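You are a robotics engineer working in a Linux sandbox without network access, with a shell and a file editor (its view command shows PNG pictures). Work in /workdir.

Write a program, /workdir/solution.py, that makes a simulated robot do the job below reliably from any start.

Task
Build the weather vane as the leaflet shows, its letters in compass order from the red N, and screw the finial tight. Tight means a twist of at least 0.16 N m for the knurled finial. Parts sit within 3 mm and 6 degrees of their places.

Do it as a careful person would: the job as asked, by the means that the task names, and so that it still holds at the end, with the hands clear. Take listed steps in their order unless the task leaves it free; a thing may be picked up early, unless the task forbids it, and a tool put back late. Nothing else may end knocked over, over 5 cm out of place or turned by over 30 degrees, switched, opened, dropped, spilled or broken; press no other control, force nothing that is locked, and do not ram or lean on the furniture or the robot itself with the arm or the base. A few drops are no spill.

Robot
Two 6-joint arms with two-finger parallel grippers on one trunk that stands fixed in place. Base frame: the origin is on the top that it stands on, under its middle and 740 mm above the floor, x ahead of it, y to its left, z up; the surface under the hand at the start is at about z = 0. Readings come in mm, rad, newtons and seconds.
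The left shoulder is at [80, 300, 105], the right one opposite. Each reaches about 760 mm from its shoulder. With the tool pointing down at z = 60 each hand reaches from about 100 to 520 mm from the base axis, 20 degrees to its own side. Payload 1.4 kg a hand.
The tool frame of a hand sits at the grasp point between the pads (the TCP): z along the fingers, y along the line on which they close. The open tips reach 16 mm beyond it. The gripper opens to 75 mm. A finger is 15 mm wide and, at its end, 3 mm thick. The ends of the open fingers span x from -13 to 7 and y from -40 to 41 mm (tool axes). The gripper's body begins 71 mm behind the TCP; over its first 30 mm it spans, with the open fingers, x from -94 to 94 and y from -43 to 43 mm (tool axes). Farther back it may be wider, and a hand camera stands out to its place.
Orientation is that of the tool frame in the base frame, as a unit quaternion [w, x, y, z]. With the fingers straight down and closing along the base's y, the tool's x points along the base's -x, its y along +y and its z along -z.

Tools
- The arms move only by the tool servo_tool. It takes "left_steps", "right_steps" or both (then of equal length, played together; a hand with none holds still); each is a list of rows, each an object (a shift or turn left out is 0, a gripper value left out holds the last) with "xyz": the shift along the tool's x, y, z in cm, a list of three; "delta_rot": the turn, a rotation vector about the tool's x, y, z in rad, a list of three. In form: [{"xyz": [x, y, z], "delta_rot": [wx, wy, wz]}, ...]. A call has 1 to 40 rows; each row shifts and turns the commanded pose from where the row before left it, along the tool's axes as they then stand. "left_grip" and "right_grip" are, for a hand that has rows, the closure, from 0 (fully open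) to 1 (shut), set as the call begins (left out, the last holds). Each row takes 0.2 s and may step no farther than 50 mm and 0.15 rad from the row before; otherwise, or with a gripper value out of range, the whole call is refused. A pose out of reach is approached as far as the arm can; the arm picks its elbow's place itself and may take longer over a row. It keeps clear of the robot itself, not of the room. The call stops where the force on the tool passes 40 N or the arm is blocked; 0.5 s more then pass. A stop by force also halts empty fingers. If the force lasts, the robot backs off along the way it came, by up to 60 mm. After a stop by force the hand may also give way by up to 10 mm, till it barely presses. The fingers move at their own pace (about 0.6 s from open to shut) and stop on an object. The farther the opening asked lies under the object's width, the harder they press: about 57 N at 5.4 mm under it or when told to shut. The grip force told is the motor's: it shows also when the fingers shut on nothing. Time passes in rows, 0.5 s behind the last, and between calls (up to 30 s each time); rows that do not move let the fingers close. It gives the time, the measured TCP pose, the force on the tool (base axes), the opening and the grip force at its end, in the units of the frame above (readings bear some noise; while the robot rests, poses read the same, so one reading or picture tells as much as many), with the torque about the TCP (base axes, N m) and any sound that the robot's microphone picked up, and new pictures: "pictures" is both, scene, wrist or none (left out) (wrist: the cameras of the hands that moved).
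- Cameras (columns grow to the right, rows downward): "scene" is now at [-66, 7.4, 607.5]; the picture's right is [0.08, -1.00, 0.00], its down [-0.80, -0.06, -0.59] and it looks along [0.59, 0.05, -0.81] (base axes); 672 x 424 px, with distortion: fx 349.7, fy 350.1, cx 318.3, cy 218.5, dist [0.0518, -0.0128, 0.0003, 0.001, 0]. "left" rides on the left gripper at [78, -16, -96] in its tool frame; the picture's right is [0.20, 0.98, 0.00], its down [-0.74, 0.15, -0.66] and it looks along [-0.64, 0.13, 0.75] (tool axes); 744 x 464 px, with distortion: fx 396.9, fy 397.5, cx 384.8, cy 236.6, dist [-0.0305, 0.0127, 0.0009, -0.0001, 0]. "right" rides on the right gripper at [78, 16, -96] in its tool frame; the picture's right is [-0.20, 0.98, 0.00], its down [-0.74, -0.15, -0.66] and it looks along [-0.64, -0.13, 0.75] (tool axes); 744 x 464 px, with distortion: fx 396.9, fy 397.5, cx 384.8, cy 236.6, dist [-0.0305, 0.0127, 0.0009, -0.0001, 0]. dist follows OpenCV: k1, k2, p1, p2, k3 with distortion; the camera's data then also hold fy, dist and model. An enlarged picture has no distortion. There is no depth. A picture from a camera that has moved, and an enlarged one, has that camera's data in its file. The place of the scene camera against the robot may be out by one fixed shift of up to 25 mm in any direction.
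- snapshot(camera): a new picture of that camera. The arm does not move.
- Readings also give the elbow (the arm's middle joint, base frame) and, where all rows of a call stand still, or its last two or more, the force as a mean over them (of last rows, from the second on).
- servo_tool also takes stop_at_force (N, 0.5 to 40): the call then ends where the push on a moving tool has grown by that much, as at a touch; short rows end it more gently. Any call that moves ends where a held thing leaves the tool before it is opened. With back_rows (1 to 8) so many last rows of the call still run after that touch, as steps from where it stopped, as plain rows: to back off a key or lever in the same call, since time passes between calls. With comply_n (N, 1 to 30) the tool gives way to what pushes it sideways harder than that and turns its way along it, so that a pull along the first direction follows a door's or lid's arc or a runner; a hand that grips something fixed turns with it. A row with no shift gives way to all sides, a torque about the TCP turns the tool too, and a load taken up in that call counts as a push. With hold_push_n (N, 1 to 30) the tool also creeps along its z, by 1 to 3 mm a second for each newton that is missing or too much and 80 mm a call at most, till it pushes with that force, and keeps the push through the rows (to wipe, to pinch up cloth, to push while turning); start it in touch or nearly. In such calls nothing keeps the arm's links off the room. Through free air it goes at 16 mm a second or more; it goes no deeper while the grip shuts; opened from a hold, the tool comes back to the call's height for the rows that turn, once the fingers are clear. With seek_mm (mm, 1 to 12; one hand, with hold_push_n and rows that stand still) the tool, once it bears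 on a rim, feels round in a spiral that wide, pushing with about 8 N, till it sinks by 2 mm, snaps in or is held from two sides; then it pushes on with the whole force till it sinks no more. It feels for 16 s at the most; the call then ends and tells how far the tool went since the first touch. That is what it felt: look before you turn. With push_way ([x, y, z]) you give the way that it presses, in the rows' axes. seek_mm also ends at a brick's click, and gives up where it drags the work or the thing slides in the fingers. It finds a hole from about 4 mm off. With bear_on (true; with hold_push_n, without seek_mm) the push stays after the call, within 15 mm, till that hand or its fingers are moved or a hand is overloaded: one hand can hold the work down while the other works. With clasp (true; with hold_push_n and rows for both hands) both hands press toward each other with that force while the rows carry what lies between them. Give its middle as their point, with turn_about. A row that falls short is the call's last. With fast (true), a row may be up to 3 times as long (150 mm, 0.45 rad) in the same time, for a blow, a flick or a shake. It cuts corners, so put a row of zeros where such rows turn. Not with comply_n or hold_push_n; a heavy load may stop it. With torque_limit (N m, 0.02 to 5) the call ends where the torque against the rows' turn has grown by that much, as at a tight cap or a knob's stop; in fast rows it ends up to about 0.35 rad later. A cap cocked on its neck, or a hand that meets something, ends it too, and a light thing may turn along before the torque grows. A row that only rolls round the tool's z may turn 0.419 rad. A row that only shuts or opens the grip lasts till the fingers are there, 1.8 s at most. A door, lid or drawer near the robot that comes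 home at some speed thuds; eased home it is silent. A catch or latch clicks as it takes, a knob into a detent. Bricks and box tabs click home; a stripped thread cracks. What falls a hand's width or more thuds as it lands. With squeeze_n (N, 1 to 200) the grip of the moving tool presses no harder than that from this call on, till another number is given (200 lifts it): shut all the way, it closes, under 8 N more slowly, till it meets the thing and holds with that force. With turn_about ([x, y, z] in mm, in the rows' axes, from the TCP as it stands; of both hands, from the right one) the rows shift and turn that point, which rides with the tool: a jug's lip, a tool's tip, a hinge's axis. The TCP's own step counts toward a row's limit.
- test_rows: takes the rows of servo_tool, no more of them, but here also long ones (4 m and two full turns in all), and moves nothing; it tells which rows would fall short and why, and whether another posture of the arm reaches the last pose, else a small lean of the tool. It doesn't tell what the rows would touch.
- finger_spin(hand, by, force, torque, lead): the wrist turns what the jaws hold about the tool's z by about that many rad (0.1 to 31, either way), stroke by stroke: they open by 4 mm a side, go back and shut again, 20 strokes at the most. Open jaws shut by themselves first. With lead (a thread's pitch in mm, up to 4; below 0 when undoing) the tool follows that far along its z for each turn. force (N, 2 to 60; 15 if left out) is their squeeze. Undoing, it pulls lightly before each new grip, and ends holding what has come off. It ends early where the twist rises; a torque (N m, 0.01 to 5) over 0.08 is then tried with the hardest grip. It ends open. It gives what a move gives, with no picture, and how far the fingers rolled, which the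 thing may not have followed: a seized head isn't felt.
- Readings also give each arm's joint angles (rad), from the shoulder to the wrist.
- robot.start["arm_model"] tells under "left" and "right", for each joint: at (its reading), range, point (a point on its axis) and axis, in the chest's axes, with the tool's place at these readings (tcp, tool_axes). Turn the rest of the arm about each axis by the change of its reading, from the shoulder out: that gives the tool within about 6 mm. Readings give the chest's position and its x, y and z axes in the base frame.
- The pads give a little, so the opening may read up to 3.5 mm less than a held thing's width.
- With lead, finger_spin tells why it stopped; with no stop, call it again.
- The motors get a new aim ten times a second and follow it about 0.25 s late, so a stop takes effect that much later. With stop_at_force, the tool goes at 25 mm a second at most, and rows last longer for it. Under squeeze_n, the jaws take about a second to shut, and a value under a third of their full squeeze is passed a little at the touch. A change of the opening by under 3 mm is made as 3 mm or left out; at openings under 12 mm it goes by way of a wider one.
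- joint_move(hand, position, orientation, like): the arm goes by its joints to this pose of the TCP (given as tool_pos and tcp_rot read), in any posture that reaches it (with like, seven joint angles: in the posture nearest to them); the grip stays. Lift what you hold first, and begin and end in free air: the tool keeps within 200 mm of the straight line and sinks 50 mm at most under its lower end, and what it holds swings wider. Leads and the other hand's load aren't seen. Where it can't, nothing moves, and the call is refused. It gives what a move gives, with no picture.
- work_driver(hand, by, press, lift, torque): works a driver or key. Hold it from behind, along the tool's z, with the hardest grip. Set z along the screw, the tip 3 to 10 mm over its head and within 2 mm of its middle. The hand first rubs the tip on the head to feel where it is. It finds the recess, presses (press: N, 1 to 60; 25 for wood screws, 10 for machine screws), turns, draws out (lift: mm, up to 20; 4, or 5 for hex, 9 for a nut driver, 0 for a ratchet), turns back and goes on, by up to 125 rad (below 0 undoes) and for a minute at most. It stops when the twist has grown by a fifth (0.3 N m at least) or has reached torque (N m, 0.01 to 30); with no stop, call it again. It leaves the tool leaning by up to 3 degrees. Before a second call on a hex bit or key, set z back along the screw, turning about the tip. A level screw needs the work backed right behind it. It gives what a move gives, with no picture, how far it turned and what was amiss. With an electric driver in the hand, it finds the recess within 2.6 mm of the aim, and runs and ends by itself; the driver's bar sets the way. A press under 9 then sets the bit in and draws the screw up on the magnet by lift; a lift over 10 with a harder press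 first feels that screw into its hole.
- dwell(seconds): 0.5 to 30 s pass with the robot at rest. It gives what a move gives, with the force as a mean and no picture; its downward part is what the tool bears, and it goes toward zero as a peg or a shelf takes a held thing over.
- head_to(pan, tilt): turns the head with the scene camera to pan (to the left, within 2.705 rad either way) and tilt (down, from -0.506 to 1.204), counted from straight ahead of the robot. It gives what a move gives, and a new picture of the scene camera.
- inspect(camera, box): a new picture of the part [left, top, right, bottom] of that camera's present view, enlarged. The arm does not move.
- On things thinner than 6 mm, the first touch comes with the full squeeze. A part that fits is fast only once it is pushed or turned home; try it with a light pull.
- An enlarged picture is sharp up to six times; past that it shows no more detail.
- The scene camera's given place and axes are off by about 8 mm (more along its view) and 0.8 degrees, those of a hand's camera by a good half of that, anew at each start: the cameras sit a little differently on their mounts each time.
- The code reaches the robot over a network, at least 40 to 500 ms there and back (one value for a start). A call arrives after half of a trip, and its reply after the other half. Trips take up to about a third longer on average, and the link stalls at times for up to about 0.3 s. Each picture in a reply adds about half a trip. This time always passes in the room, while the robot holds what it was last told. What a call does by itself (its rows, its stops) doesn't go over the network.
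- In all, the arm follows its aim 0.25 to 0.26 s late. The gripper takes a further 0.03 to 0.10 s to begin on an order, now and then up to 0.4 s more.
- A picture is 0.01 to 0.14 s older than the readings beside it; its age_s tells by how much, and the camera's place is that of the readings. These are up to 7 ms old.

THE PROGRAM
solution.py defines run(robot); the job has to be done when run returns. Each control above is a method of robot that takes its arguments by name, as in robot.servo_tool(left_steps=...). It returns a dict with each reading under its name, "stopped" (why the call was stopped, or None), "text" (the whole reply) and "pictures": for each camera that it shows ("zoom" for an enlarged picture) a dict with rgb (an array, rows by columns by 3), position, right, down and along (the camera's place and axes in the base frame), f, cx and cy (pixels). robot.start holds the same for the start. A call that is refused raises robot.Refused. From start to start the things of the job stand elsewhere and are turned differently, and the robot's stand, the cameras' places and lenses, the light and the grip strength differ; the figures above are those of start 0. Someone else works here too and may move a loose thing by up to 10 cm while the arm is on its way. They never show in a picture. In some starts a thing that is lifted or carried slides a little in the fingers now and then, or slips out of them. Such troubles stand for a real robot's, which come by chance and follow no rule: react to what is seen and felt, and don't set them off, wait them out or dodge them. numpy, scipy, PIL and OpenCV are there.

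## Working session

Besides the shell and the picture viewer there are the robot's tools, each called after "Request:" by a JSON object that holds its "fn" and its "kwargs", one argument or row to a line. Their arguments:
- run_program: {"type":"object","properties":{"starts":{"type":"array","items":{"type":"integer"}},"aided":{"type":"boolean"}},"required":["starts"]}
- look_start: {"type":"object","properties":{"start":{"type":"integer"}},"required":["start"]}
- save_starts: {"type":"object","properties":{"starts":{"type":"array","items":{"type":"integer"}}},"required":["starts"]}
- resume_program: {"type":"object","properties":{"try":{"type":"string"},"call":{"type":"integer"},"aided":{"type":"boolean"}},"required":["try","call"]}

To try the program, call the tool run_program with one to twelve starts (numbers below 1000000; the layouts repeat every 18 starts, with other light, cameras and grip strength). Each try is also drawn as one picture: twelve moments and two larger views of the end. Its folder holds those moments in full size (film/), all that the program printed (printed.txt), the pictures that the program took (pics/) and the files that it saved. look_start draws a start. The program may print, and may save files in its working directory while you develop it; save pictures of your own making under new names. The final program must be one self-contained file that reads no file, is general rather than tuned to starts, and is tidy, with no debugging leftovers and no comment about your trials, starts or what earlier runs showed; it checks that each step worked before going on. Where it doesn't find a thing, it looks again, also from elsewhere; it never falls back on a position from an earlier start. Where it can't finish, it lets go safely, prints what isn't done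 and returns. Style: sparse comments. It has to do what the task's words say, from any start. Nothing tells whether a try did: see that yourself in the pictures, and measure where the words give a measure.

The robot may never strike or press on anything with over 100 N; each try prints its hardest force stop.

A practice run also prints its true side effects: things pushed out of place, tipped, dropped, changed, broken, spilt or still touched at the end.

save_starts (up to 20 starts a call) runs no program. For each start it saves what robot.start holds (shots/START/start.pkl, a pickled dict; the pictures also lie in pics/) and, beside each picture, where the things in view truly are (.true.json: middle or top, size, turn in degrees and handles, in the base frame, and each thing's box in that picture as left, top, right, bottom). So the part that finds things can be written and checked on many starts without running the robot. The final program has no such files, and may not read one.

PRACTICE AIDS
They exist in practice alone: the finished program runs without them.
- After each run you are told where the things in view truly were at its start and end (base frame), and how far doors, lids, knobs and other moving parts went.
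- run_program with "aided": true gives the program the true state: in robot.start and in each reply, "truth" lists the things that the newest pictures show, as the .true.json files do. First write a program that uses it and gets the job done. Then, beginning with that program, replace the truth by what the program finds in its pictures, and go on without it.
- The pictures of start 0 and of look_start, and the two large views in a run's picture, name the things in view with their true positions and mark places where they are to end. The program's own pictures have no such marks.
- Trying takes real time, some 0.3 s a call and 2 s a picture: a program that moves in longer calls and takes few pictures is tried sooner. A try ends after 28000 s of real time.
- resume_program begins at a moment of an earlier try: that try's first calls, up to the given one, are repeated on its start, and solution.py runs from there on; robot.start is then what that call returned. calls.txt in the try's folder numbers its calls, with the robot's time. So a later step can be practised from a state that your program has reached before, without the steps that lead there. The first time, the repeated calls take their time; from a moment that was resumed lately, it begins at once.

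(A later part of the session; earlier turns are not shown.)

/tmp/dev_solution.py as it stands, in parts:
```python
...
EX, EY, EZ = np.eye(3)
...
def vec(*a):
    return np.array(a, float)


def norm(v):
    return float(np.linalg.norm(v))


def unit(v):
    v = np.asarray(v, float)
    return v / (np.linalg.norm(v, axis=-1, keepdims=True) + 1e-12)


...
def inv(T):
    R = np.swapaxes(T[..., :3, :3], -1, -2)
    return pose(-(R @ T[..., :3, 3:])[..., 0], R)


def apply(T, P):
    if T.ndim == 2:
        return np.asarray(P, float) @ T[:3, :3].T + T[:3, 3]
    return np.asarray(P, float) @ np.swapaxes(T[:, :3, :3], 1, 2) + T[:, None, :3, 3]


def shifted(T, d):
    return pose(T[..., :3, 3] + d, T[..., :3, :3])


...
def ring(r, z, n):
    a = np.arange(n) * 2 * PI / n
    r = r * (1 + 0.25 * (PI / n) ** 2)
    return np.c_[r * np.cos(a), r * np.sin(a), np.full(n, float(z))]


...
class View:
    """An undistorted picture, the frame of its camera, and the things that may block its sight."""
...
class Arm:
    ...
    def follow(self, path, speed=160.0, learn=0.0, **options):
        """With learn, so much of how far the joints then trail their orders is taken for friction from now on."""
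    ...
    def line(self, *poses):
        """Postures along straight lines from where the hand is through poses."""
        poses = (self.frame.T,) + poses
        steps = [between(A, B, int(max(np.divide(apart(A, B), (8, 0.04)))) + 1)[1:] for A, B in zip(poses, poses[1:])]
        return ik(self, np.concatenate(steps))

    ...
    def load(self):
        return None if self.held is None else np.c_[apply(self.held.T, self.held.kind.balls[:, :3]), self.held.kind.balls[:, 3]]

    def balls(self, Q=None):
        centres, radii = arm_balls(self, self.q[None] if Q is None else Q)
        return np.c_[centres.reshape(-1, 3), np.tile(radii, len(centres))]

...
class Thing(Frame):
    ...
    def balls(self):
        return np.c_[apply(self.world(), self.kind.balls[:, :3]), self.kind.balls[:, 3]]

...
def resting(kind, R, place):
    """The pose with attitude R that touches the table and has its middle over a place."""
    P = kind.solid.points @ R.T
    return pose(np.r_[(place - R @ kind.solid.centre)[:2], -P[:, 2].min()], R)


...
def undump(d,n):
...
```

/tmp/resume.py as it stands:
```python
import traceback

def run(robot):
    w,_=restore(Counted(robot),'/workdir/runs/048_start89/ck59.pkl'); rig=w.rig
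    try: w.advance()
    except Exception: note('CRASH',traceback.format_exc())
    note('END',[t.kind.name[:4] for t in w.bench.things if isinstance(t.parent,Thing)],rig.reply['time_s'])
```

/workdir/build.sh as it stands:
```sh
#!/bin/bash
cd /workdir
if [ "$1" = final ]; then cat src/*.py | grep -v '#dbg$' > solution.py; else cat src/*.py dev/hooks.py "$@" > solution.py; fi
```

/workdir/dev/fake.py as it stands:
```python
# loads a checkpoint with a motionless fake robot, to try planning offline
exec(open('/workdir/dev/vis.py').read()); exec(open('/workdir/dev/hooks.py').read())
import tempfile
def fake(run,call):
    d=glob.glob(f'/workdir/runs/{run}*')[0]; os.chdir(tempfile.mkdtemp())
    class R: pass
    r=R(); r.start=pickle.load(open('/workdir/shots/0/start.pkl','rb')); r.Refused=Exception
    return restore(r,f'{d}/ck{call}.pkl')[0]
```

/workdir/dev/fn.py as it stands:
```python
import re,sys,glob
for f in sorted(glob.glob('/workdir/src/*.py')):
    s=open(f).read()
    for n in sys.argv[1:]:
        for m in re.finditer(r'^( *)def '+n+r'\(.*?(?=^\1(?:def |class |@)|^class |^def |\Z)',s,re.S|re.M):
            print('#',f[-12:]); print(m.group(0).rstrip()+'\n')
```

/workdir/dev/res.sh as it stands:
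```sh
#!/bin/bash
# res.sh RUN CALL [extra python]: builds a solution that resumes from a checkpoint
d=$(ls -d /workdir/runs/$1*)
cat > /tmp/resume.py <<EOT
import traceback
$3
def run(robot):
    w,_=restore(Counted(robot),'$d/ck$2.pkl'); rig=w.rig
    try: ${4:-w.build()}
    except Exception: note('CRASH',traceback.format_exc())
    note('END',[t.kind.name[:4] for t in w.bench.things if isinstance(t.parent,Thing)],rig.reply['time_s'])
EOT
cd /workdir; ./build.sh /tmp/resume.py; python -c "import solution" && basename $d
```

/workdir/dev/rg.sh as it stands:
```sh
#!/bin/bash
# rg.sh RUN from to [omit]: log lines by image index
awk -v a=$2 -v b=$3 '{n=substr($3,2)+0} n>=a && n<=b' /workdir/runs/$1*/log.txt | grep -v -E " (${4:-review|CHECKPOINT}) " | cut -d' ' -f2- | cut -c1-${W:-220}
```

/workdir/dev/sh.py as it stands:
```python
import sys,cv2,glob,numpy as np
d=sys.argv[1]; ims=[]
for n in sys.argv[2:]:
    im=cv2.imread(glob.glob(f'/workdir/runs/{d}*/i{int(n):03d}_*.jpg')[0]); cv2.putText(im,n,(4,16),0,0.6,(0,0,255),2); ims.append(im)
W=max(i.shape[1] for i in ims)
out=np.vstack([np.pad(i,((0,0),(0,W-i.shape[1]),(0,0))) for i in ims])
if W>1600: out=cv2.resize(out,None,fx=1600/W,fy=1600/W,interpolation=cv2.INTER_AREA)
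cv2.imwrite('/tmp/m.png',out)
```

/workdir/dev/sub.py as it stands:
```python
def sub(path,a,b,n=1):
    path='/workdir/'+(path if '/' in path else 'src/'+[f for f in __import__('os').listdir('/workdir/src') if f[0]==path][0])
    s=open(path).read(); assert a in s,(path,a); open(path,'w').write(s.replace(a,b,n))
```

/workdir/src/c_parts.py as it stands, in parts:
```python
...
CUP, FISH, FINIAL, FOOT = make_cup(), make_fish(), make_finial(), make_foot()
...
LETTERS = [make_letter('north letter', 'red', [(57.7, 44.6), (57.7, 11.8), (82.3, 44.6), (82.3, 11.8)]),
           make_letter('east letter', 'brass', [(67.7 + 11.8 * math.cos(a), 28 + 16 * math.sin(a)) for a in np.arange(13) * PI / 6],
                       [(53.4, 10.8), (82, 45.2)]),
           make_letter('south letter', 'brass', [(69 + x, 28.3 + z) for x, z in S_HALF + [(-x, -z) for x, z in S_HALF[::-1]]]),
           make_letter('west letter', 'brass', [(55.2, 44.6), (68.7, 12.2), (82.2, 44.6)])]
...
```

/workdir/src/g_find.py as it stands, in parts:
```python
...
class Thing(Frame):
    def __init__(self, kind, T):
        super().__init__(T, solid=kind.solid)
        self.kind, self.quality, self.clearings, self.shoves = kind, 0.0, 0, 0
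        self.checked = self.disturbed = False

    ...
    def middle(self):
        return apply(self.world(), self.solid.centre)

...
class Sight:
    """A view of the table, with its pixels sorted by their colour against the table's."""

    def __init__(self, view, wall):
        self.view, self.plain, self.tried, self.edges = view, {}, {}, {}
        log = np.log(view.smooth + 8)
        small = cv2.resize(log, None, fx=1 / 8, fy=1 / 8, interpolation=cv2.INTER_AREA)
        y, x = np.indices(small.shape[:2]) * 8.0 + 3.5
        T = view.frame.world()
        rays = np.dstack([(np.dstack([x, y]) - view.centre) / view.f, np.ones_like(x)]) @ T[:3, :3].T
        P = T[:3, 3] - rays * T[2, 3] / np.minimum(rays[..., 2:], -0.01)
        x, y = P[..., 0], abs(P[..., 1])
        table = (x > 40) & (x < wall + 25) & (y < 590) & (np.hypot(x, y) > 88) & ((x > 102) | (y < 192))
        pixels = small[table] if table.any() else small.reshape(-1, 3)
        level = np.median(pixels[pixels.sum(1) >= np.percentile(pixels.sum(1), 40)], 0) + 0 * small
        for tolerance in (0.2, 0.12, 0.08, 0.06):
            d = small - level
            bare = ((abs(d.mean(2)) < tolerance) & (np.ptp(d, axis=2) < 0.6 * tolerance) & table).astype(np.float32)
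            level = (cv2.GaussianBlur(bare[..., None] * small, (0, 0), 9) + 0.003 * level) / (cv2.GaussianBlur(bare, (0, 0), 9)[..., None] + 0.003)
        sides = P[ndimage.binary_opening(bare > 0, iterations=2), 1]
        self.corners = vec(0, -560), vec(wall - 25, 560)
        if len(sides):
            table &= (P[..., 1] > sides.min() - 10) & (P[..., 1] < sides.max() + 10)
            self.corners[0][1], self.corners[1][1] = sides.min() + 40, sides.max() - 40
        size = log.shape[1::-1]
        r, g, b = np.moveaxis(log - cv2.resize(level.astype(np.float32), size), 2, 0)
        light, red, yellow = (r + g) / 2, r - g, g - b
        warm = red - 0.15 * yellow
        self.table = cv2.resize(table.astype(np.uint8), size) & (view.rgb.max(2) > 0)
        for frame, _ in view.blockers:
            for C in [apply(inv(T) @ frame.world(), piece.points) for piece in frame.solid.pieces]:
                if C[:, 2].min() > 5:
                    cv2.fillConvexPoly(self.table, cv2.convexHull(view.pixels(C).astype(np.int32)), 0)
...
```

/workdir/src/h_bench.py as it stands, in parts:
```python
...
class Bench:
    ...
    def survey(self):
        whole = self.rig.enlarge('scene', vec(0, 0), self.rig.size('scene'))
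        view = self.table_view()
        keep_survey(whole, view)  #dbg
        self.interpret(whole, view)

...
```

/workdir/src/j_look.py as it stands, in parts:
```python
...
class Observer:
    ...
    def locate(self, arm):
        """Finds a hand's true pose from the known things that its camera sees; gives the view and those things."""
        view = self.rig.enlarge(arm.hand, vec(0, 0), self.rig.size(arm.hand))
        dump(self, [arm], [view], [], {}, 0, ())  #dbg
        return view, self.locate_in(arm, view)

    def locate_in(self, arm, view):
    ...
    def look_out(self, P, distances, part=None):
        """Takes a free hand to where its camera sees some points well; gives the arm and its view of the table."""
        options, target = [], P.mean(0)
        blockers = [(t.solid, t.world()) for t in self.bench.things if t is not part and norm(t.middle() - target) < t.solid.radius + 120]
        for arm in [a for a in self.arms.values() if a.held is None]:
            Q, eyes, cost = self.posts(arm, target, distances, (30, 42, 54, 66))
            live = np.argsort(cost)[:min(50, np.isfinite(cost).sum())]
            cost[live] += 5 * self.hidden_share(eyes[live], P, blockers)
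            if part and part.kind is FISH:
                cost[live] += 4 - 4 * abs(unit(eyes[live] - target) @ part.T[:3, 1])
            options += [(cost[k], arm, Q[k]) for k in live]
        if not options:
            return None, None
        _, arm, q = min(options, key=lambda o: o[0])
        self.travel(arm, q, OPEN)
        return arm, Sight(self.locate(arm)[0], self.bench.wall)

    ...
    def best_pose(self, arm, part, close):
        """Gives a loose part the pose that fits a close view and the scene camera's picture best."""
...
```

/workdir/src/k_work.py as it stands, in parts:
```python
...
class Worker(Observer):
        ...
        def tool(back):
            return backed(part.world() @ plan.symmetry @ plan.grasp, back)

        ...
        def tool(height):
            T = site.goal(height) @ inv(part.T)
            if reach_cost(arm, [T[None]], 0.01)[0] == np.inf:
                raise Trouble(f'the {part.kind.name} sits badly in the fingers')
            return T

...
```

```bash
cd /workdir && sed -n 49,54p src/g_find.py && python3 - <<'E'
exec(open('/workdir/dev/sub.py').read())
sub('g', '''    def __init__(self, view, wall):''', '''    def __init__(self, view, wall, sides=()):''')
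sub('g', '''        sides = P[ndimage.binary_opening(bare > 0, iterations=2), 1]
        self.corners = vec(0, -560), vec(wall - 25, 560)
        if len(sides):
            table &= (P[..., 1] > sides.min() - 10) & (P[..., 1] < sides.max() + 10)
            self.corners[0][1], self.corners[1][1] = sides.min() + 40, sides.max() - 40
''', '''        sides = np.r_[sides, P[ndimage.binary_opening(bare > 0, iterations=2), 1]]
        self.sides = right, left = (sides.min(), sides.max()) if len(sides) else (-600, 600)
        self.corners = vec(0, right + 40), vec(wall - 25, left - 40)
        table &= (P[..., 1] > right - 10) & (P[..., 1] < left + 10)
''')
sub('j', '''Sight(self.locate(arm)[0], self.bench.wall)''', '''Sight(self.locate(arm)[0], self.bench.wall, self.bench.sight.sides)''')
E
./build.sh; cat > /tmp/t.py <<'E'
exec(open('/workdir/dev/fake.py').read())
import time
def scene(run,w):
    d=glob.glob(f'/workdir/runs/{run}*')[0]; q=pickle.load(open(d+'/survey.pkl','rb'))[1]
    return Sight(View(cv2.imdecode(q[0],1),q[1],q[2],w.rig.scene),w.bench.wall)
os.chdir(tempfile.mkdtemp())
for run,n,near in (('048_start89',14,(257,-233)),('048_start89',308,(257,-210)),('048_start92',13,(362,-208)),('048_start92',21,(362,-208))):
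    a=undump(run,n); w=a[0]; arm=a[1][0]; view=a[2][0]
    w.locate_in(arm,view); w.bench.sight=scene(run,w)
    s=Sight(view,w.bench.wall,w.bench.sight.sides)
    part=min([t for t in w.bench.things if t.kind is CUP],key=lambda t:norm(t.middle()[:2]-near))
    t0=time.time(); w.best_pose(arm,part,s)
    print(run,n,np.round(s.sides),part.middle().round(),round(part.quality,2),round(time.time()-t0,1))
E
cd /tmp && python3 /tmp/t.py 2>&1 | tail
```

```text
class Sight:
    """A view of the table, with its pixels sorted by their colour against the table's."""

    def __init__(self, view, wall):
        self.view, self.plain, self.tried, self.edges = view, {}, {}, {}
048_start89 14 [-590.  590.] [ 257. -234.   11.] 0.72 4.0
048_start89 308 [-590.  590.] [ 257. -234.   11.] 0.72 4.5
048_start92 13 [-590.  589.] [ 362. -208.   28.] 0.73 4.0
048_start92 21 [-590.  589.] [ 363. -208.   27.] 0.7 3.9
```

```bash
cd /workdir && nproc; ls -d runs/04[0458]* | wc -l; ls runs/040_start71/m 2>/dev/null | wc -l; cat > /tmp/t.py <<'E'
exec(open('/workdir/dev/fake.py').read())
import time,re,sys
def scene(d,w):
    q=pickle.load(open(d+'/survey.pkl','rb'))[1]
    return Sight(View(cv2.imdecode(q[0],1),q[1],q[2],w.rig.scene),w.bench.wall)
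os.chdir(tempfile.mkdtemp())
d=sys.argv[1]; run=os.path.basename(d); n=None
for l in open(d+'/log.txt'):
    if ' PLAN ' in l or 'TROUBLE' in l: break
    m=re.search(r' i(\d+) locate',l)
    if m: n=int(m.group(1))
    m=re.search(r' examine ([a-z -]+) \(([^)]*)\) \[(\S+) (\S+)\] \[(\S+) (\S+) (\S+)\]',l)
    if m and os.path.exists(f'{d}/m/{n}.pkl'):
        p=np.array([float(m.group(k)) for k in (5,6,7)]); old=max(map(float,m.group(2).split()))
        a=undump(run,n); w=a[0]; arm=a[1][0]; view=a[2][0]
        w.locate_in(arm,view); w.bench.sight=scene(d,w)
        s=Sight(view,w.bench.wall,w.bench.sight.sides)
        part=min([t for t in w.bench.things if t.kind.name==m.group(1)],key=lambda t:norm(t.T[:3,3]-p))
        w.best_pose(arm,part,s)
        print('R',run,n,m.group(1),np.round(s.sides),old,round(part.quality,2),'moved %.1f'%norm(part.T[:3,3]-p),part.middle().round(),flush=True)
E
cd /tmp && time (ls -d /workdir/runs/04[0458]* | OMP_NUM_THREADS=1 OPENBLAS_NUM_THREADS=1 xargs -P 6 -n1 timeout 300 python3 /tmp/t.py 2>&1 | grep -E "^R |Error" > /tmp/reg.txt); wc -l /tmp/reg.txt; awk '{for(i=1;i<=NF;i++) if($i=="moved"){ if($(i+1)>2.5 || $(i-1)<0.62 || ($(i-1)-$(i-2))^2>0.01) print}}' /tmp/reg.txt; grep Error /tmp/reg.txt | head; grep -o "\[-[0-9]*\. *[0-9]*\.\]" /tmp/reg.txt | sort | uniq -c
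```

```text
2
24
1328
121 /tmp/reg.txt
R 040_start71 12 wind cup [-590.  590.] 0.24 0.7 moved 111.1 [ 257. -234.   11.]
R 040_start74 13 wind cup [-590.  590.] 0.21 0.71 moved 0.0 [ 362. -208.   28.]
R 040_start77 13 fish pointer [-590.  590.] 0.83 0.84 moved 26.2 [ 522. -129.   15.]
R 044_start75 6 fish pointer [-589.  590.] 0.82 0.82 moved 25.9 [ 579. -251.   17.]
R 044_start80 10 wind cup [-590.  589.] 0.55 0.75 moved 2.0 [428.  35.   8.]
R 044_start79 11 wind cup [-590.  589.] 0.47 0.71 moved 113.9 [ 400. -424.   12.]
R 044_start81 11 fish pointer [-590.  590.] 0.87 0.87 moved 25.2 [ 490. -414.    8.]
R 048_start105 8 wind cup [-590.  590.] 0.72 0.72 moved 2.6 [ 186. -325.   10.]
R 048_start89 9 fish pointer [-590.  590.] 0.84 0.84 moved 25.6 [ 615. -254.   13.]
R 048_start89 14 wind cup [-590.  590.] 0.46 0.72 moved 102.7 [ 257. -234.   11.]
R 048_start92 13 wind cup [-590.  589.] 0.31 0.73 moved 19.5 [ 362. -208.   28.]
      6 [-568.  590.]
      5 [-588.  590.]
     15 [-589.  590.]
      5 [-590.  549.]
      6 [-590.  556.]
      5 [-590.  577.]
     20 [-590.  589.]
     59 [-590.  590.]
real	5m7.653s
user	9m45.202s
sys	0m18.023s
```

```bash
cd /workdir; W=200 dev/rg.sh 048_start121 150 183 'review|CHECKPOINT|measure|move|locate|turn|plant|back|post|off' | head -20; echo ...; W=200 dev/rg.sh 048_start121 228 330 'review|CHECKPOINT|measure|move|locate|turn|plant|back|post|off' | sed -E 's/\([^)]{30,}\)//' | head -60; python3 dev/fn.py shove plan_shove choose
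```

```text
c411 i169 seated south letter 0.65 [-0.03 0.32 0.29] [0.78 0.02 0.29]
c411 i169 PLAN west letter left peg 11.6 6 0 0
c427 i175 pick miss [1.45 0.51 0.83]
c429 i175 width 5.5 [0.3 -0.33 -0.53]
c433 i177 drawn 3 -3.85 0.83 [4.37 4.66 -3.37]
c439 i178 DELIVER lay 4.66 0 0
c452 i182 examine west letter (-0.03 0.76 0.76 0.38 0.38 0.35 0.29) [16.2 64.1] [424.6 129 5.12] [-0.05 -1 -0.02]
c452 i183 PLAN east letter left peg 13.5 6 0 -105
...
c570 i236 seated east letter 0.7 [0.07 -0.19 0.13] [0.34 0.52 -0.6]
c570 i236 PLAN west letter left SHOVE 44.2 [-47 0 0] [409.7 154.6 5.12]
c583 i240 pick miss [0.52 -0.47 -0.38]
c589 i241 examine west letter  [13.7 13.9] [398.7 146.5 5.39] [-0.05 -1 -0.03]
c589 i242 PLAN west letter right SHOVE 44 [33.8 19.5 0] [413.7 121.5 5.39]
c605 i247 pick miss [-0.49 0.18 0.45]
c611 i248 examine west letter (0.1 0.7 0.7 0.45 0.7 0.7 0.7) [29.4 32] [398.7 146.7 5.62] [-0.05 -1 -0.03]
c611 i249 PLAN west letter left SHOVE 37.6 [-0 -39 0] [421.1 155.1 5.62]
c625 i253 pick miss [0.31 -1 0.78]
c631 i254 examine west letter  [23.1 23.5] [401.6 143 4.45] [-0.05 -1 -0.04]
c631 i255 PLAN west letter right SHOVE 46.8 [33.8 19.5 0] [411.4 120 4.45]
c650 i261 pick miss [0.85 0.41 0.4]
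c656 i262 examine west letter  [25.6 22.9] [401.5 143.6 5.06] [-0.05 -1 -0.03]
c656 i263 PLAN west letter right SHOVE 44.7 [0 39 0] [405.9 130 5.06]
c666 i266 pick miss [-0.53 -1.06 -1.01]
c672 i267 examine west letter  [13.6 29.6] [401.5 142.9 4.77] [-0.06 -1 -0.02]
c672 i268 PLAN west letter left SHOVE 45.2 [-19.5 -33.8 0] [398.8 150 4.77]
c691 i274 pick miss [0.02 -0.87 0.48]
c697 i275 examine west letter  [5.94 25] [401.4 144.7 5.86] [-0.06 -1 -0.03]
c697 i276 PLAN west letter right SHOVE 44.1 [33.8 19.5 0] [418.6 119.2 5.86]
c713 i281 pick miss [0.97 0.08 -0.02]
c719 i282 examine west letter (0.1 0.7 0.7 0.71 0.7 0.7 0.7) [29.4 30.8] [401.2 142.9 5.1] [-0.05 -1 -0.03]
c719 i283 TROUBLE no hand gets at the west letter
c744 i285 examine west letter  [2.85 0.93] [402.4 145.5 5.22] [-0.04 -1 -0.03]
c744 i286 PLAN west letter left lay 49.8 6 0 0
c757 i290 pick miss [-0.3 0.42 5.37]
c759 i290 width 4.9 [0.41 1.83 -1.05]
c764 i291 DELIVER lay 8.71 0 0
c774 i294 PLAN fish pointer right lay 24.8 20 0 0
c791 i299 pick miss [-0.18 0.64 0.93]
c793 i299 width 19.6 [-0.23 -0.26 -0.19]
c798 i300 DELIVER lay 1.51 0 0
c811 i304 examine fish pointer  [19.1 178.7] [463.3 -54.2 25.7] [-0.05 0.01 -1]
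c812 i305 eye 37 [-32.6 0 10.1]
c812 i306 PLAN west letter right peg 24.2 6 0 -150
c824 i311 pick miss [1.4 1.2 0.13]
c831 i313 swept -100 [-0.21 2.55 -90.9] 0.71
c831 i313 PLAN west letter right peg 22.6 6 0 -60
c841 i320 pick miss [-0.47 -0.54 -2.09]
c848 i322 swept -60 [-0.27 1.2 -57] 0.63
c848 i322 PLAN fish pointer right lay 24.4 20 0 0
c862 i327 pick miss [1.72 -0.86 5.82]
c864 i327 width 19.6 [1.33 -0.16 0.37]
c869 i328 DELIVER lay 0.77 0 0
# rc/i_plan.py
def plan_shove(bench, part, onward):
    """A push that slides a part out of an awkward place, counting what the function onward says the next step costs."""
    start, balls, pushes, plans = part.T, part.balls(), [], []
    low = balls[balls[:, 2] - balls[:, 3] < 13]
    ends = {(low[:, :2] @ way[:2] - low[:, 3]).argmin() for way in ring(1, 0, 8)} if len(low) else []
    others = bench.obstacles(bench.rig.arms['left'], [part])
    for ball, way in itertools.product([low[k] for k in ends], unit(ring(1, 0, 12))):
        T = slid(part, ball[:3], way * SHOVE)
        room, before = others.of_load(part.kind.balls, np.array([T, start]))
        if room > min(before, 5) - 1 and way @ unit(part.middle() - ball[:3]) > -0.35:
            remote = min(abs(norm(apply(T, part.solid.centre) - base) - 350) for base in BASE.values())
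            pushes.append((remote / 4 - room / 5, ball, way, T))
    for rank, ball, way, T in sorted(pushes, key=lambda push: push[0]):
        plan = plan_push(bench, part, ball, way)
        if plan.cost < np.inf and len(plans) < 14:
            part.T = T
            plan.cost += min(onward(), 70 + rank)
            part.T = start
            plans.append(plan)
    return cheaper(plans)

# rc/k_work.py
    def shove(self, plan):
        """Slides a part over the table with the finger tips; where it has got to is looked at afterwards."""
        arm, part = plan.arm, plan.part
        self.park(arm.other())
        self.approach(plan)
        part.T, part.checked, part.disturbed = plan.rest, False, True
        arm.follow(arm.line(shifted(arm.frame.T, plan.shove)), 40)
        self.back_off(arm)

# c/l_build.py
    def choose(self, parts, host):
        """The best next move: straight to the vane, after a turn of the hub, by way of the table, clearing a neighbour, or a shove."""
        bench = self.bench
        options = {part: pick_options(bench, part) for part in parts}
        best = cheaper(plan_transfer(bench, part, options[part], self.sites(part.kind, host)) for part in parts)
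        if best.cost > EASY and host is not bench.foot:
            best = self.turn_first(best, options, host)
        for part in parts:
            if best.cost > FAIR:
                plan = plan_put_down(bench, part, options[part], lambda: self.onward_cost(part) + 3, self.round)
                best = cheaper([best, plan])
        for part in parts:
            near = [t for t in bench.on(None) if t.kind in PARTS and t.clearings < 3 and t not in parts and norm(t.middle() - part.middle()) < t.solid.radius + 110]
            for other in near if best.cost > FAIR else []:
                cost = self.onward_cost(part, [other])
                if cost + 5 < best.cost:
                    best = cheaper([best, plan_put_down(bench, other, pick_options(bench, other), lambda: cost + 3 + self.risk(other), self.round)])
        for part in parts:
            if part.shoves < 7 and (best.cost == np.inf or best.cost > POOR and pick_cost(options[part]) > POOR / 2):
                best = cheaper([best, plan_shove(bench, part, lambda: 10 + self.next_cost(part))])
        return best
```

```bash
cd /workdir && python3 dev/fn.py plan_push slid; grep -n "SHOVE" src/i_plan.py | head -3; W=220 dev/rg.sh 048_start121 242 255 'review|CHECKPOINT|turn|plant|post' | cut -c1-220; python3 dev/sh.py 048_start121 246 248 252; grep -h -A400 "SHOVE" runs/0[34]*/log.txt | grep -E "SHOVE|examine" | grep -A1 SHOVE | sed -E 's/\([^)]*\)//' | cut -d' ' -f4- | grep -v "^--" | head -60
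```

```text
# rc/i_plan.py
def plan_push(bench, part, ball, way):
    """The best pose of the nearly shut fingers from which to push a ball of a part along a way."""
    tips, plans = np.vstack([finger.points + s * PLAY * EY for s, finger in FINGERS.items()]), []
    for arm in bench.rig.arms.values():
        *angles, run_up = grid(heading(ball[:3] - BASE[arm.hand]) + vec(-0.5, 0, 0.5), vec(0, 20, 35, 45, 55) * DEG, np.arange(8) * PI / 4, (12, 20))
        R = tool_rot(*angles)
        tool = pose(ball[:3] - way * (ball[3] + run_up[:, None]) - 16 * R[..., 2], R)
        tool[:, 2, 3] += max(2.5, ball[2] - 2) - apply(tool, tips)[..., 2].min(1)
        first = [tool, backed(tool, BACK / 2), backed(tool, BACK)]
        later = [shifted(tool, way * (run_up[:, None] + SHOVE - 8) * t) for t in (0.33, 0.67, 1)]
        before, after, opening = bench.obstacles(arm, alone=True), bench.obstacles(arm, [part], alone=True), np.full(len(R), 2 * PLAY)
        best, cost = cheapest(reach_cost(arm, first + later + [backed(later[-1], BACK)]), lambda g: (
            room_cost(arm, [T[g] for T in first], opening[g], before) + room_cost(arm, [T[g] for T in later], opening[g], after)) / 2)
        if best:
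            plans.append(Plan(cost, arm=arm, part=part, symmetry=np.eye(4), grasp=inv(part.T) @ tool[best], width=0.0,
                              shove=way * (run_up[best] + SHOVE - 8), rest=slid(part, ball[:3], way * SHOVE)))
    return cheaper(plans)

# rc/i_plan.py
def slid(part, contact, shift):
    """The likely pose of a part on the table after a point of it has been pushed by a shift."""
    P = part.balls()[:, :2]
    x, y = contact[:2] - P.mean(0)
    return shifted(turning(rz((x * shift[1] - y * shift[0]) / (P.var(0).sum() + x * x + y * y + 50)), contact) @ part.T, shift)

6:SHOVE, TABLE = 35.0, Frame(pose())
270:        later = [shifted(tool, way * (run_up[:, None] + SHOVE - 8) * t) for t in (0.33, 0.67, 1)]
276:                              shove=way * (run_up[best] + SHOVE - 8), rest=slid(part, ball[:3], way * SHOVE)))
c589 i242 PLAN west letter right SHOVE 44 [33.8 19.5 0] [413.7 121.5 5.39]
c595 i242 locate right 0.69 2 2 [3.96 1.48]
c597 i243 locate right 0.66 2 2 [3.12 0.99]
c599 i244 measure ((west l (0.83/215 0.83/253))) ([1.03 0.8 0.23 1.13] [0.85 1.68 0.15 1.67])
c602 i245 measure ((west l (0.89/206 0.94/251))) ([0.17 -0.42 -0.32 0.24] [-0.32 -0.13 -0.43 2.52])
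c605 i246 measure ((west l (0.89/202 0.94/254))) ([-0.09 -0.03 0.13 0.15] [0.34 0.12 -0.5 0.3])
c605 i247 pick miss [-0.49 0.18 0.45]
c607 i247 back (5.7 5.17 4.49 4.62 3.4 3.11 -6.43)
c611 i247 locate left 0.58 13 8 [2.15 0.5]
c611 i248 examine west letter (0.1 0.7 0.7 0.45 0.7 0.7 0.7) [29.4 32] [398.7 146.7 5.62] [-0.05 -1 -0.03]
c611 i249 PLAN west letter left SHOVE 37.6 [-0 -39 0] [421.1 155.1 5.62]
c617 i249 locate left 0.66 4 3 [0.99 0.97]
c619 i250 measure ((west l (0.85/209 0.77/313))) ([-0.89 0.67 2.26 0.44] [-0.64 0.34 1.58 0.88])
c622 i251 measure ((west l (0.87/206 0.78/338))) ([0.78 -0.2 -0.27 0.58] [0.08 0.08 0.08 0.47])
c625 i252 measure ((west l (0.88/211 0.80/337))) ([-0.12 0.38 -0.06 0.5] [0.21 0.32 -0.11 0.52])
c625 i253 pick miss [0.31 -1 0.78]
c627 i253 back (-4.07 -23.8 5.2 4.06 4.4 -2.89 3.6)
c631 i253 locate left 0.61 12 9 [1.87 0.18]
c631 i254 examine west letter (0.16 0.73 0.72 0.73 0.28 0.2 0.11) [23.1 23.5] [401.6 143 4.45] [-0.05 -1 -0.04]
c631 i255 PLAN west letter right SHOVE 46.8 [33.8 19.5 0] [411.4 120 4.45]
c637 i255 locate right 0.7 2 2 [2.19 1.84]
PLAN wind cup right SHOVE 48.2 [-0 -47 0] [639.2 -139.7 7.41]
examine wind cup  [3.24 12.2] [637.5 -137.3 6.1] [-0.03 -1 -0.01]
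PLAN wind cup right SHOVE 48.8 [-0 -47 0] [638.6 -170.6 6.1]
examine wind cup  [6.15 9.81] [633.8 -173.9 7.87] [-0.04 -1 -0.01]
PLAN wind cup right SHOVE 33.6 [-40.7 23.5 0] [632.1 -168.4 7.87]
examine wind cup  [0.57 0.61] [631.8 -168.8 8.01] [-0.03 -1 -0.02]
PLAN wind cup right SHOVE 58.7 [-47 0 0] [594.5 -169.5 6.52]
examine wind cup  [7.67 18.4] [588.9 -174.5 7.99] [-0.04 -1 -0]
PLAN fish pointer right SHOVE 104.4 [40.7 -23.5 0] [557.1 -219.7 5.08]
examine fish pointer  [26.7 178.4] [532 -210.4 5.85] [-0.06 1 -0.03]
PLAN fish pointer right SHOVE 104.1 [40.7 -23.5 0] [560 -224.5 5.02]
examine fish pointer  [9.4 12.7] [552.7 -219.4 8.18] [-0.07 -1 -0.01]
PLAN west letter right SHOVE 33.6 [33.8 -19.5 0] [356.6 -335.9 4.32]
examine west letter  [17.3 26.5] [371.1 -326.5 4.24] [-0.05 -1 0]
PLAN west letter right SHOVE 33.6 [33.8 -19.5 0] [356 -335.7 4.24]
examine west letter  [20.7 24.5] [373.4 -324.6 3.62] [-0.07 -1 0.01]
PLAN west letter right SHOVE 46.9 [40.7 -23.5 0] [359.2 -336.9 3.62]
examine west letter  [18.3 27.8] [372.8 -324.8 3.22] [-0.07 -1 0.01]
PLAN west letter right SHOVE 48.4 [40.7 -23.5 0] [358.6 -337.1 3.22]
examine west letter  [18 27.7] [372.3 -325.4 3.22] [-0.07 -1 0.01]
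PLAN west letter right SHOVE 48.4 [40.7 -23.5 0] [358 -337.8 3.22]
examine west letter  [18.6 27.8] [372.1 -325.7 3.19] [-0.06 -1 0.01]
PLAN west letter right SHOVE 48.3 [40.7 -23.5 0] [357.8 -338.1 3.19]
examine west letter  [18.8 27.8] [372 -325.8 3.04] [-0.06 -1 0.01]
PLAN west letter right SHOVE 48.8 [40.7 -23.5 0] [357.7 -338.2 3.04]
examine west letter  [18.6 27.6] [371.6 -325.8 3.63] [-0.06 -1 0]
PLAN south letter right SHOVE 69.1 [-39 0 0] [205.8 -62.6 -0.54]
examine south letter  [7.58 5.79] [203.4 -59.5 5.98] [-0.04 -1 -0]
PLAN wind cup right SHOVE 157.9 [0 39 0] [707.9 137.2 13.7]
examine wind cup  [13.6 2.68] [299.7 209.5 9.17] [0.45 0.34 -0.83]
PLAN west letter right SHOVE 32.5 [-39 0 0] [126.4 244.9 7.01]
PLAN west letter right SHOVE 27.1 [-0 -47 0] [127.9 182.2 6.33]
examine west letter  [14.8 8.8] [116.2 173.4 8.07] [0.04 -1 -0.04]
PLAN west letter right SHOVE 19.1 [-23.5 40.7 0] [129.6 282.2 30.8]
PLAN west letter right SHOVE 49.1 [-0 -39 0] [178.6 266.1 5.57]
PLAN west letter right SHOVE 51.2 [-0 -39 0] [178.6 266.1 5.57]
PLAN west letter right SHOVE 52.6 [19.5 -33.8 0] [175.4 242.8 5.57]
examine west letter  [0.2 1.21] [175.4 247.9 6.56] [-0.04 -1 0]
PLAN wind cup right SHOVE 133 [-19.5 -33.8 0] [674.6 -217.1 4.62]
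examine wind cup  [2.75 4.16] [672.2 -215.8 4.9] [-0.04 -1 -0.02]
PLAN wind cup right SHOVE 128 [-40.7 -23.5 0] [641.4 -235.9 4.9]
examine wind cup  [13.3 13.7] [634.7 -247.3 5.93] [-0.04 -1 0.06]
PLAN wind cup right SHOVE 58.4 [-40.7 23.5 0] [607.6 -227.8 5.93]
examine wind cup  [5.34 4.51] [612.4 -225.4 6] [-0.05 -1 -0.01]
PLAN wind cup right SHOVE 47.6 [-47 0 0] [603.8 -217.9 6]
examine wind cup  [23.5 12.7] [582.2 -226.5 9.56] [-0.03 -1 0.01]
PLAN west letter left SHOVE 44.2 [-47 0 0] [409.7 154.6 5.12]
examine west letter  [13.7 13.9] [398.7 146.5 5.39] [-0.05 -1 -0.03]
PLAN west letter right SHOVE 44 [33.8 19.5 0] [413.7 121.5 5.39]
examine west letter  [29.4 32] [398.7 146.7 5.62] [-0.05 -1 -0.03]
PLAN west letter left SHOVE 37.6 [-0 -39 0] [421.1 155.1 5.62]
examine west letter  [23.1 23.5] [401.6 143 4.45] [-0.05 -1 -0.04]
PLAN west letter right SHOVE 46.8 [33.8 19.5 0] [411.4 120 4.45]
examine west letter  [25.6 22.9] [401.5 143.6 5.06] [-0.05 -1 -0.03]
PLAN west letter right SHOVE 44.7 [0 39 0] [405.9 130 5.06]
examine west letter  [13.6 29.6] [401.5 142.9 4.77] [-0.06 -1 -0.02]
PLAN west letter left SHOVE 45.2 [-19.5 -33.8 0] [398.8 150 4.77]
examine west letter  [5.94 25] [401.4 144.7 5.86] [-0.06 -1 -0.03]
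PLAN west letter right SHOVE 44.1 [33.8 19.5 0] [418.6 119.2 5.86]
examine west letter  [29.4 30.8] [401.2 142.9 5.1] [-0.05 -1 -0.03]
```

View /tmp/m.png

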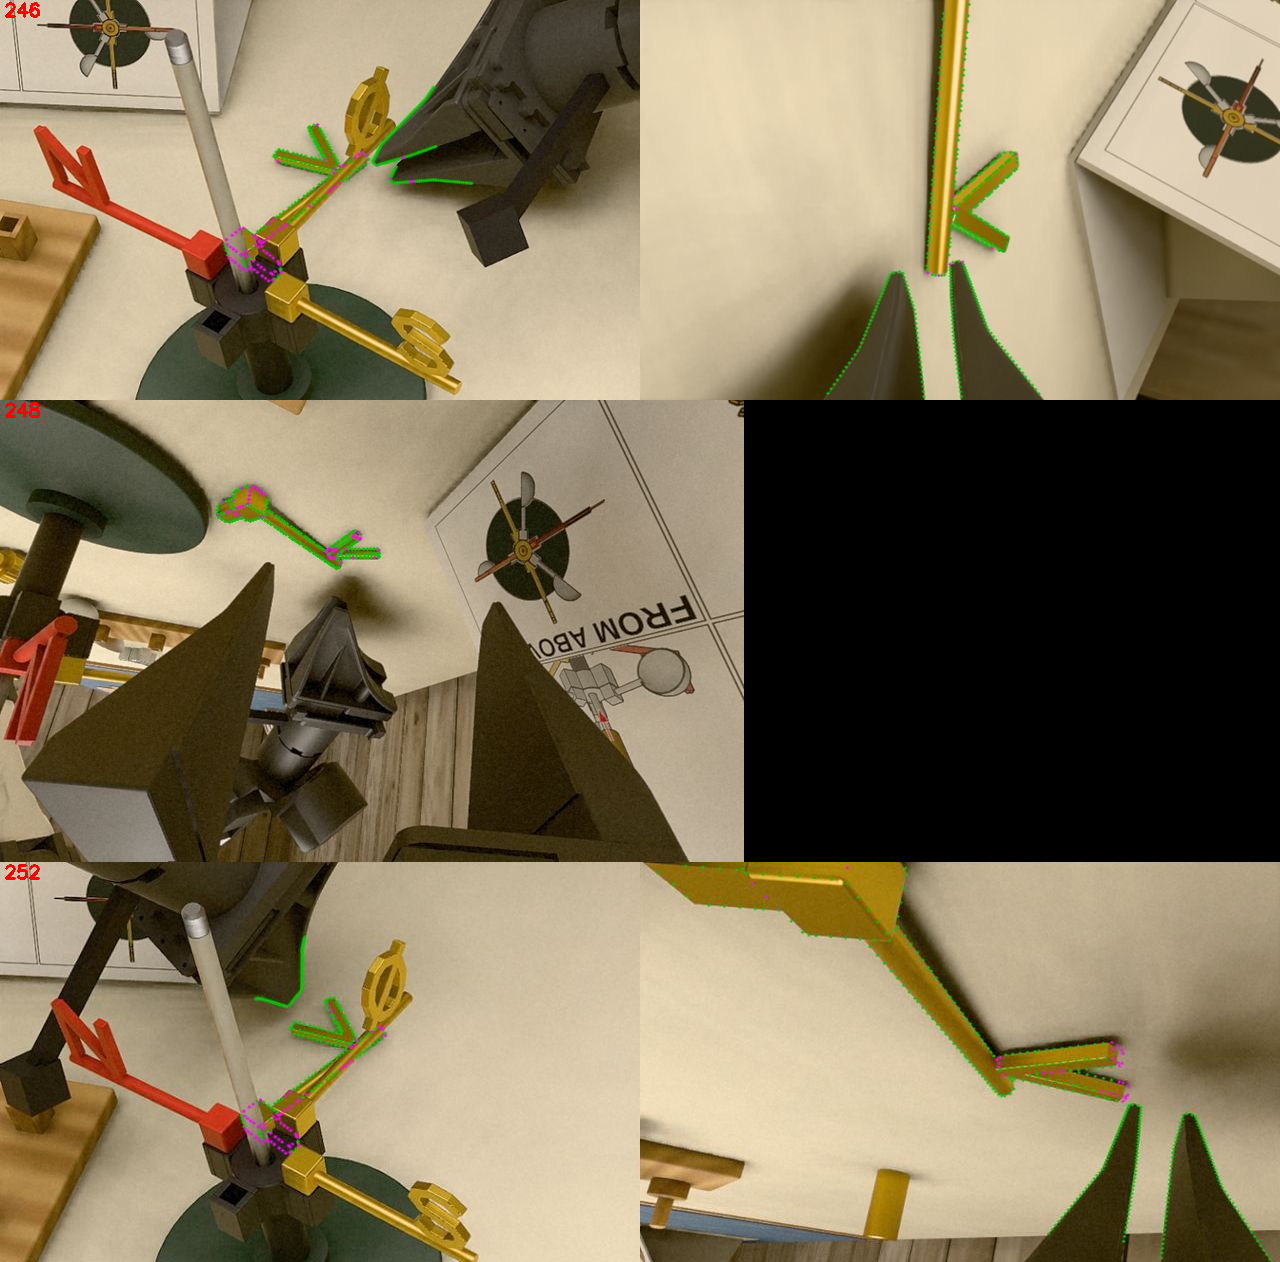

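```bash
cd /workdir && grep -n "^class Plan" -B1 -A22 src/i_plan.py; python3 - <<'E'
exec(open('/workdir/dev/vis.py').read())
k=LETTERS[-1]
for R in k.rests:
    T=resting(k,R,np.zeros(3)); B=apply(T,k.balls[:,:3]); print(k.name,np.round(R[2],2)); print(np.round(np.c_[k.balls[:,0],B[:,2],k.balls[:,3]][::4].T,1))
E
```

```text
114-
115:class Plan:
116-    def __init__(self, cost=np.inf, **details):
117-        self.cost, self.turn, self.shove = cost, 0.0, None
118-        self.__dict__.update(details)
119-
120-
121-def cheaper(plans):
122-    return min(plans, key=lambda plan: plan.cost, default=Plan())
123-
124-
125-def pick_options(bench, part, without=(), extra=()):
126-    """For each arm, the grasps that can take a part from where it is, with their costs and best symmetries."""
127-    grasps, options = grasps_of(part.kind), []
128-    tool = (part.world() @ grasps.symmetries)[:, None] @ grasps.T
129-    for arm in bench.rig.arms.values():
130-        cost = np.where(tool[..., 2, 2] < 0.2, grasps.cost, np.inf)
131-        live = np.isfinite(cost)
132-        cost[live] += reach_cost(arm, [tool[live], backed(tool[live], BACK), shifted(tool[live], LIFT * EZ)])
133-        live = np.isfinite(cost)
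134-        poses = [tool[live], backed(tool[live], BACK / 2), backed(tool[live], BACK), shifted(tool[live], LIFT * EZ)]
135-        opening = np.broadcast_to(grasps.width, cost.shape)[live] + 2 * PLAY
136-        obstacles = bench.obstacles(arm, [part, *without], True, extra)
137-        cost[live] += room_cost(arm, poses, opening, obstacles)
west letter [0. 1. 0.]
[[ 0.   0.  17.6 32.7 47.9 63.1 78.2 58.2 64.2 68.7 74.7 80.7]
 [ 6.3  6.3  6.3  6.3  6.3  6.3  6.3  6.3  6.3  6.3  6.3  6.3]
 [ 7.5  4.6  3.   3.   3.   3.   3.   2.8  2.8  2.8  2.8  2.8]]
west letter [-0. -1.  0.]
[[ 0.   0.  17.6 32.7 47.9 63.1 78.2 58.2 64.2 68.7 74.7 80.7]
 [ 6.3  6.3  6.3  6.3  6.3  6.3  6.3  6.3  6.3  6.3  6.3  6.3]
 [ 7.5  4.6  3.   3.   3.   3.   3.   2.8  2.8  2.8  2.8  2.8]]
```

```bash
cd /workdir && python3 - <<'E'
exec(open('/workdir/dev/sub.py').read())
sub('i', '''grasp=inv(part.T) @ tool[best], width=0.0,
''', '''grasp=inv(part.T) @ tool[best], width=0.0, dip=3.0 * (ball[2] < 6.5),
''')
sub('k', '''        """Slides a part over the table with the finger tips; where it has got to is looked at afterwards."""''',
 '''        """Slides a part with the finger tips, which graze the table if it is thin; where it gets to is looked at afterwards."""''')
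sub('k', '''        arm.follow(arm.line(shifted(arm.frame.T, plan.shove)), 40)
''', '''        low = shifted(arm.frame.T, -plan.dip * EZ)
        arm.follow(arm.line(low, shifted(low, plan.shove)), 40)
''')
E
ls runs/048_start121/ck5[6-9]*; dev/res.sh 048_start121 589 "" "[w.advance() for _ in range(6)]"
```

```text
runs/048_start121/ck570.pkl
runs/048_start121/ck58.pkl
runs/048_start121/ck586.pkl
runs/048_start121/ck589.pkl
048_start121
```

Request:
{"fn": "resume_program", "kwargs": {
  "try": "048_start121",
  "call": 589
}}

```text
start 121: the program ran to its end; ended at 1107 s after 141 calls; force stops 0; side effects: none; picture: runs/050_start121/film.png
truly, at the start (base frame, mm): weather vane foot middle [305.0, 104.0, 126.0], turned 108.0 degrees; long sleeve middle [421.0, 115.0, 25.0], turned -39.0 degrees; four-way hub middle [147.0, 38.0, 11.0], turned 10.0 degrees; north letter middle [341.0, 309.0, 44.0], turned 77.0 degrees; east letter middle [216.0, 337.0, 44.0], turned 77.0 degrees; south letter middle [403.0, 294.0, 44.0], turned 77.0 degrees; west letter middle [279.0, 323.0, 44.0], turned 77.0 degrees; three-way hub middle [228.0, -394.0, 11.0], turned 180.0 degrees; wind cup middle [205.0, -152.0, 9.0], turned 26.0 degrees; wind cup middle [200.0, -275.0, 11.0], turned -33.0 degrees; wind cup middle [339.0, -349.0, 9.0], turned -13.0 degrees; brass sleeve middle [512.0, -89.0, 20.0], turned 6.0 degrees; copper fish pointer middle [401.0, -219.0, 26.0], turned 90.0 degrees; knurled finial middle [529.0, 62.0, 14.0], turned -40.0 degrees; letter rack middle [305.0, 297.0, 16.0], turned 77.0 degrees; wind cup rack middle [331.0, -220.0, 22.0], turned -89.0 degrees
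truly, at the end (base frame, mm): weather vane foot middle [309.0, 122.0, 126.0], turned 104.0 degrees; long sleeve middle [309.0, 122.0, 55.0], turned -81.0 degrees; four-way hub middle [309.0, 122.0, 91.0], turned -30.0 degrees; north letter middle [341.0, 174.0, 114.0], turned 60.0 degrees; east letter middle [362.0, 91.0, 113.0], turned -30.0 degrees; south letter middle [279.0, 69.0, 114.0], turned -120.0 degrees; west letter middle [331.0, -80.0, 5.0], turned 48.0 degrees; long sleeve middle [262.0, 452.0, 25.0], turned -23.0 degrees; three-way hub middle [228.0, -394.0, 11.0], turned 180.0 degrees; wind cup middle [205.0, -152.0, 9.0], turned 26.0 degrees; wind cup middle [200.0, -275.0, 11.0], turned -33.0 degrees; brass sleeve middle [512.0, -89.0, 20.0], turned 6.0 degrees; copper fish pointer middle [467.0, 3.0, 16.0], turned 88.0 degrees; knurled finial middle [214.0, -41.0, 14.0], turned 29.0 degrees; wind cup rack middle [331.0, -220.0, 22.0], turned -89.0 degrees; letter rack middle [307.0, 303.0, 16.0], turned 79.0 degrees
```

```bash
cd /workdir; W=200 dev/rg.sh 050_start121 0 400 'review|CHECKPOINT|measure|move|locate|turn|plant|back|post|off' | sed -E 's/\([^)]{30,}\)//' | head -60
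```

```text
c589 i0 PLAN west letter right SHOVE 44 [33.8 19.5 0] [413.7 121.5 5.39]
c605 i5 pick miss [-0.46 0.61 0.56]
c611 i6 examine west letter  [26.1 22] [398.9 143 4.9] [-0.05 -1 -0.02]
c611 i7 PLAN west letter left lay 36.2 6 0 0
c624 i11 pick miss [-0.53 0 0.13]
c626 i11 width 4.7 [0.09 -1.48 -3.1]
c631 i12 DELIVER lay 3.93 0 0
c641 i15 PLAN fish pointer right lay 24.5 20 0 0
c654 i19 pick miss [-0.47 0.74 -0.87]
c656 i19 width 19.6 [-0.67 -0.04 0.71]
c661 i20 DELIVER lay 1.11 0 0
c671 i23 PLAN fish pointer right lay 21.8 20 0 0
c682 i27 pick miss [0.79 -0.04 0.55]
c684 i27 width 19.6 [-0.24 -0.58 -0.44]
c689 i28 DELIVER lay 1.16 0 0
c699 i31 PLAN fish pointer right lay 21.6 20 0 0
c713 i36 pick miss [-0.98 0.72 -1.84]
c715 i36 width 19.6 [-1.08 -1.94 -0.98]
c720 i37 DELIVER lay 1.45 0 0
c730 i40 END (east nort sout long four) 1107
```

```bash
cd /workdir && python3 - <<'E'
exec(open('/workdir/dev/sub.py').read())
sub('i', '''    for ball, way in itertools.product([low[k] for k in ends], unit(ring(1, 0, 12))):
        T = slid''', '''    for end, way in itertools.product([low[k] for k in ends], unit(ring(1, 0, 12))):
        across = np.cross(way, EZ)
        ball = end + np.r_[across, 0] * np.clip(across @ (part.middle() - end[:3]), -10, 10)
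        T = slid''')
E
dev/res.sh 048_start121 589 "
def forced(w):
    for k in range(4):
        part=[t for t in w.bench.on(None) if t.kind.name=='west letter'][0]
        plan=plan_shove(w.bench,part,lambda: 10+w.next_cost(part)); T0=part.T
        note('PLAN',plan.arm.hand,plan.cost,plan.shove,plan.dip,plan.rest[:3,3],vec(*apart(T0,plan.rest))/(1,DEG))
        w.shove(plan); w.examine(part); note('MOVED',vec(*apart(T0,part.T))/(1,DEG))
" "forced(w)"
```

```text
048_start121
```

Request:
{"fn": "resume_program", "kwargs": {
  "try": "048_start121",
  "call": 589
}}

```text
start 121: the program ran to its end; ended at 1056 s after 85 calls; force stops 0; side effects: none; picture: runs/051_start121/film.png
truly, at the start (base frame, mm): weather vane foot middle [305.0, 104.0, 126.0], turned 108.0 degrees; long sleeve middle [421.0, 115.0, 25.0], turned -39.0 degrees; four-way hub middle [147.0, 38.0, 11.0], turned 10.0 degrees; north letter middle [341.0, 309.0, 44.0], turned 77.0 degrees; east letter middle [216.0, 337.0, 44.0], turned 77.0 degrees; south letter middle [403.0, 294.0, 44.0], turned 77.0 degrees; west letter middle [279.0, 323.0, 44.0], turned 77.0 degrees; three-way hub middle [228.0, -394.0, 11.0], turned 180.0 degrees; wind cup middle [205.0, -152.0, 9.0], turned 26.0 degrees; wind cup middle [200.0, -275.0, 11.0], turned -33.0 degrees; wind cup middle [339.0, -349.0, 9.0], turned -13.0 degrees; brass sleeve middle [512.0, -89.0, 20.0], turned 6.0 degrees; copper fish pointer middle [401.0, -219.0, 26.0], turned 90.0 degrees; knurled finial middle [529.0, 62.0, 14.0], turned -40.0 degrees; letter rack middle [305.0, 297.0, 16.0], turned 77.0 degrees; wind cup rack middle [331.0, -220.0, 22.0], turned -89.0 degrees
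truly, at the end (base frame, mm): weather vane foot middle [309.0, 122.0, 126.0], turned 104.0 degrees; long sleeve middle [309.0, 122.0, 55.0], turned -81.0 degrees; four-way hub middle [309.0, 122.0, 91.0], turned -30.0 degrees; north letter middle [340.0, 174.0, 114.0], turned 60.0 degrees; east letter middle [362.0, 91.0, 113.0], turned -30.0 degrees; south letter middle [280.0, 69.0, 114.0], turned -120.0 degrees; west letter middle [423.0, 101.0, 5.0], turned -62.0 degrees; three-way hub middle [228.0, -394.0, 11.0], turned 180.0 degrees; wind cup middle [205.0, -152.0, 9.0], turned 26.0 degrees; wind cup middle [200.0, -275.0, 11.0], turned -33.0 degrees; wind cup middle [339.0, -349.0, 9.0], turned -13.0 degrees; brass sleeve middle [512.0, -89.0, 20.0], turned 6.0 degrees; copper fish pointer middle [401.0, -219.0, 26.0], turned 90.0 degrees; knurled finial middle [214.0, -41.0, 14.0], turned 29.0 degrees; letter rack middle [307.0, 303.0, 16.0], turned 79.0 degrees; leaflet middle [605.0, 383.0, 133.0], turned -93.0 degrees
```

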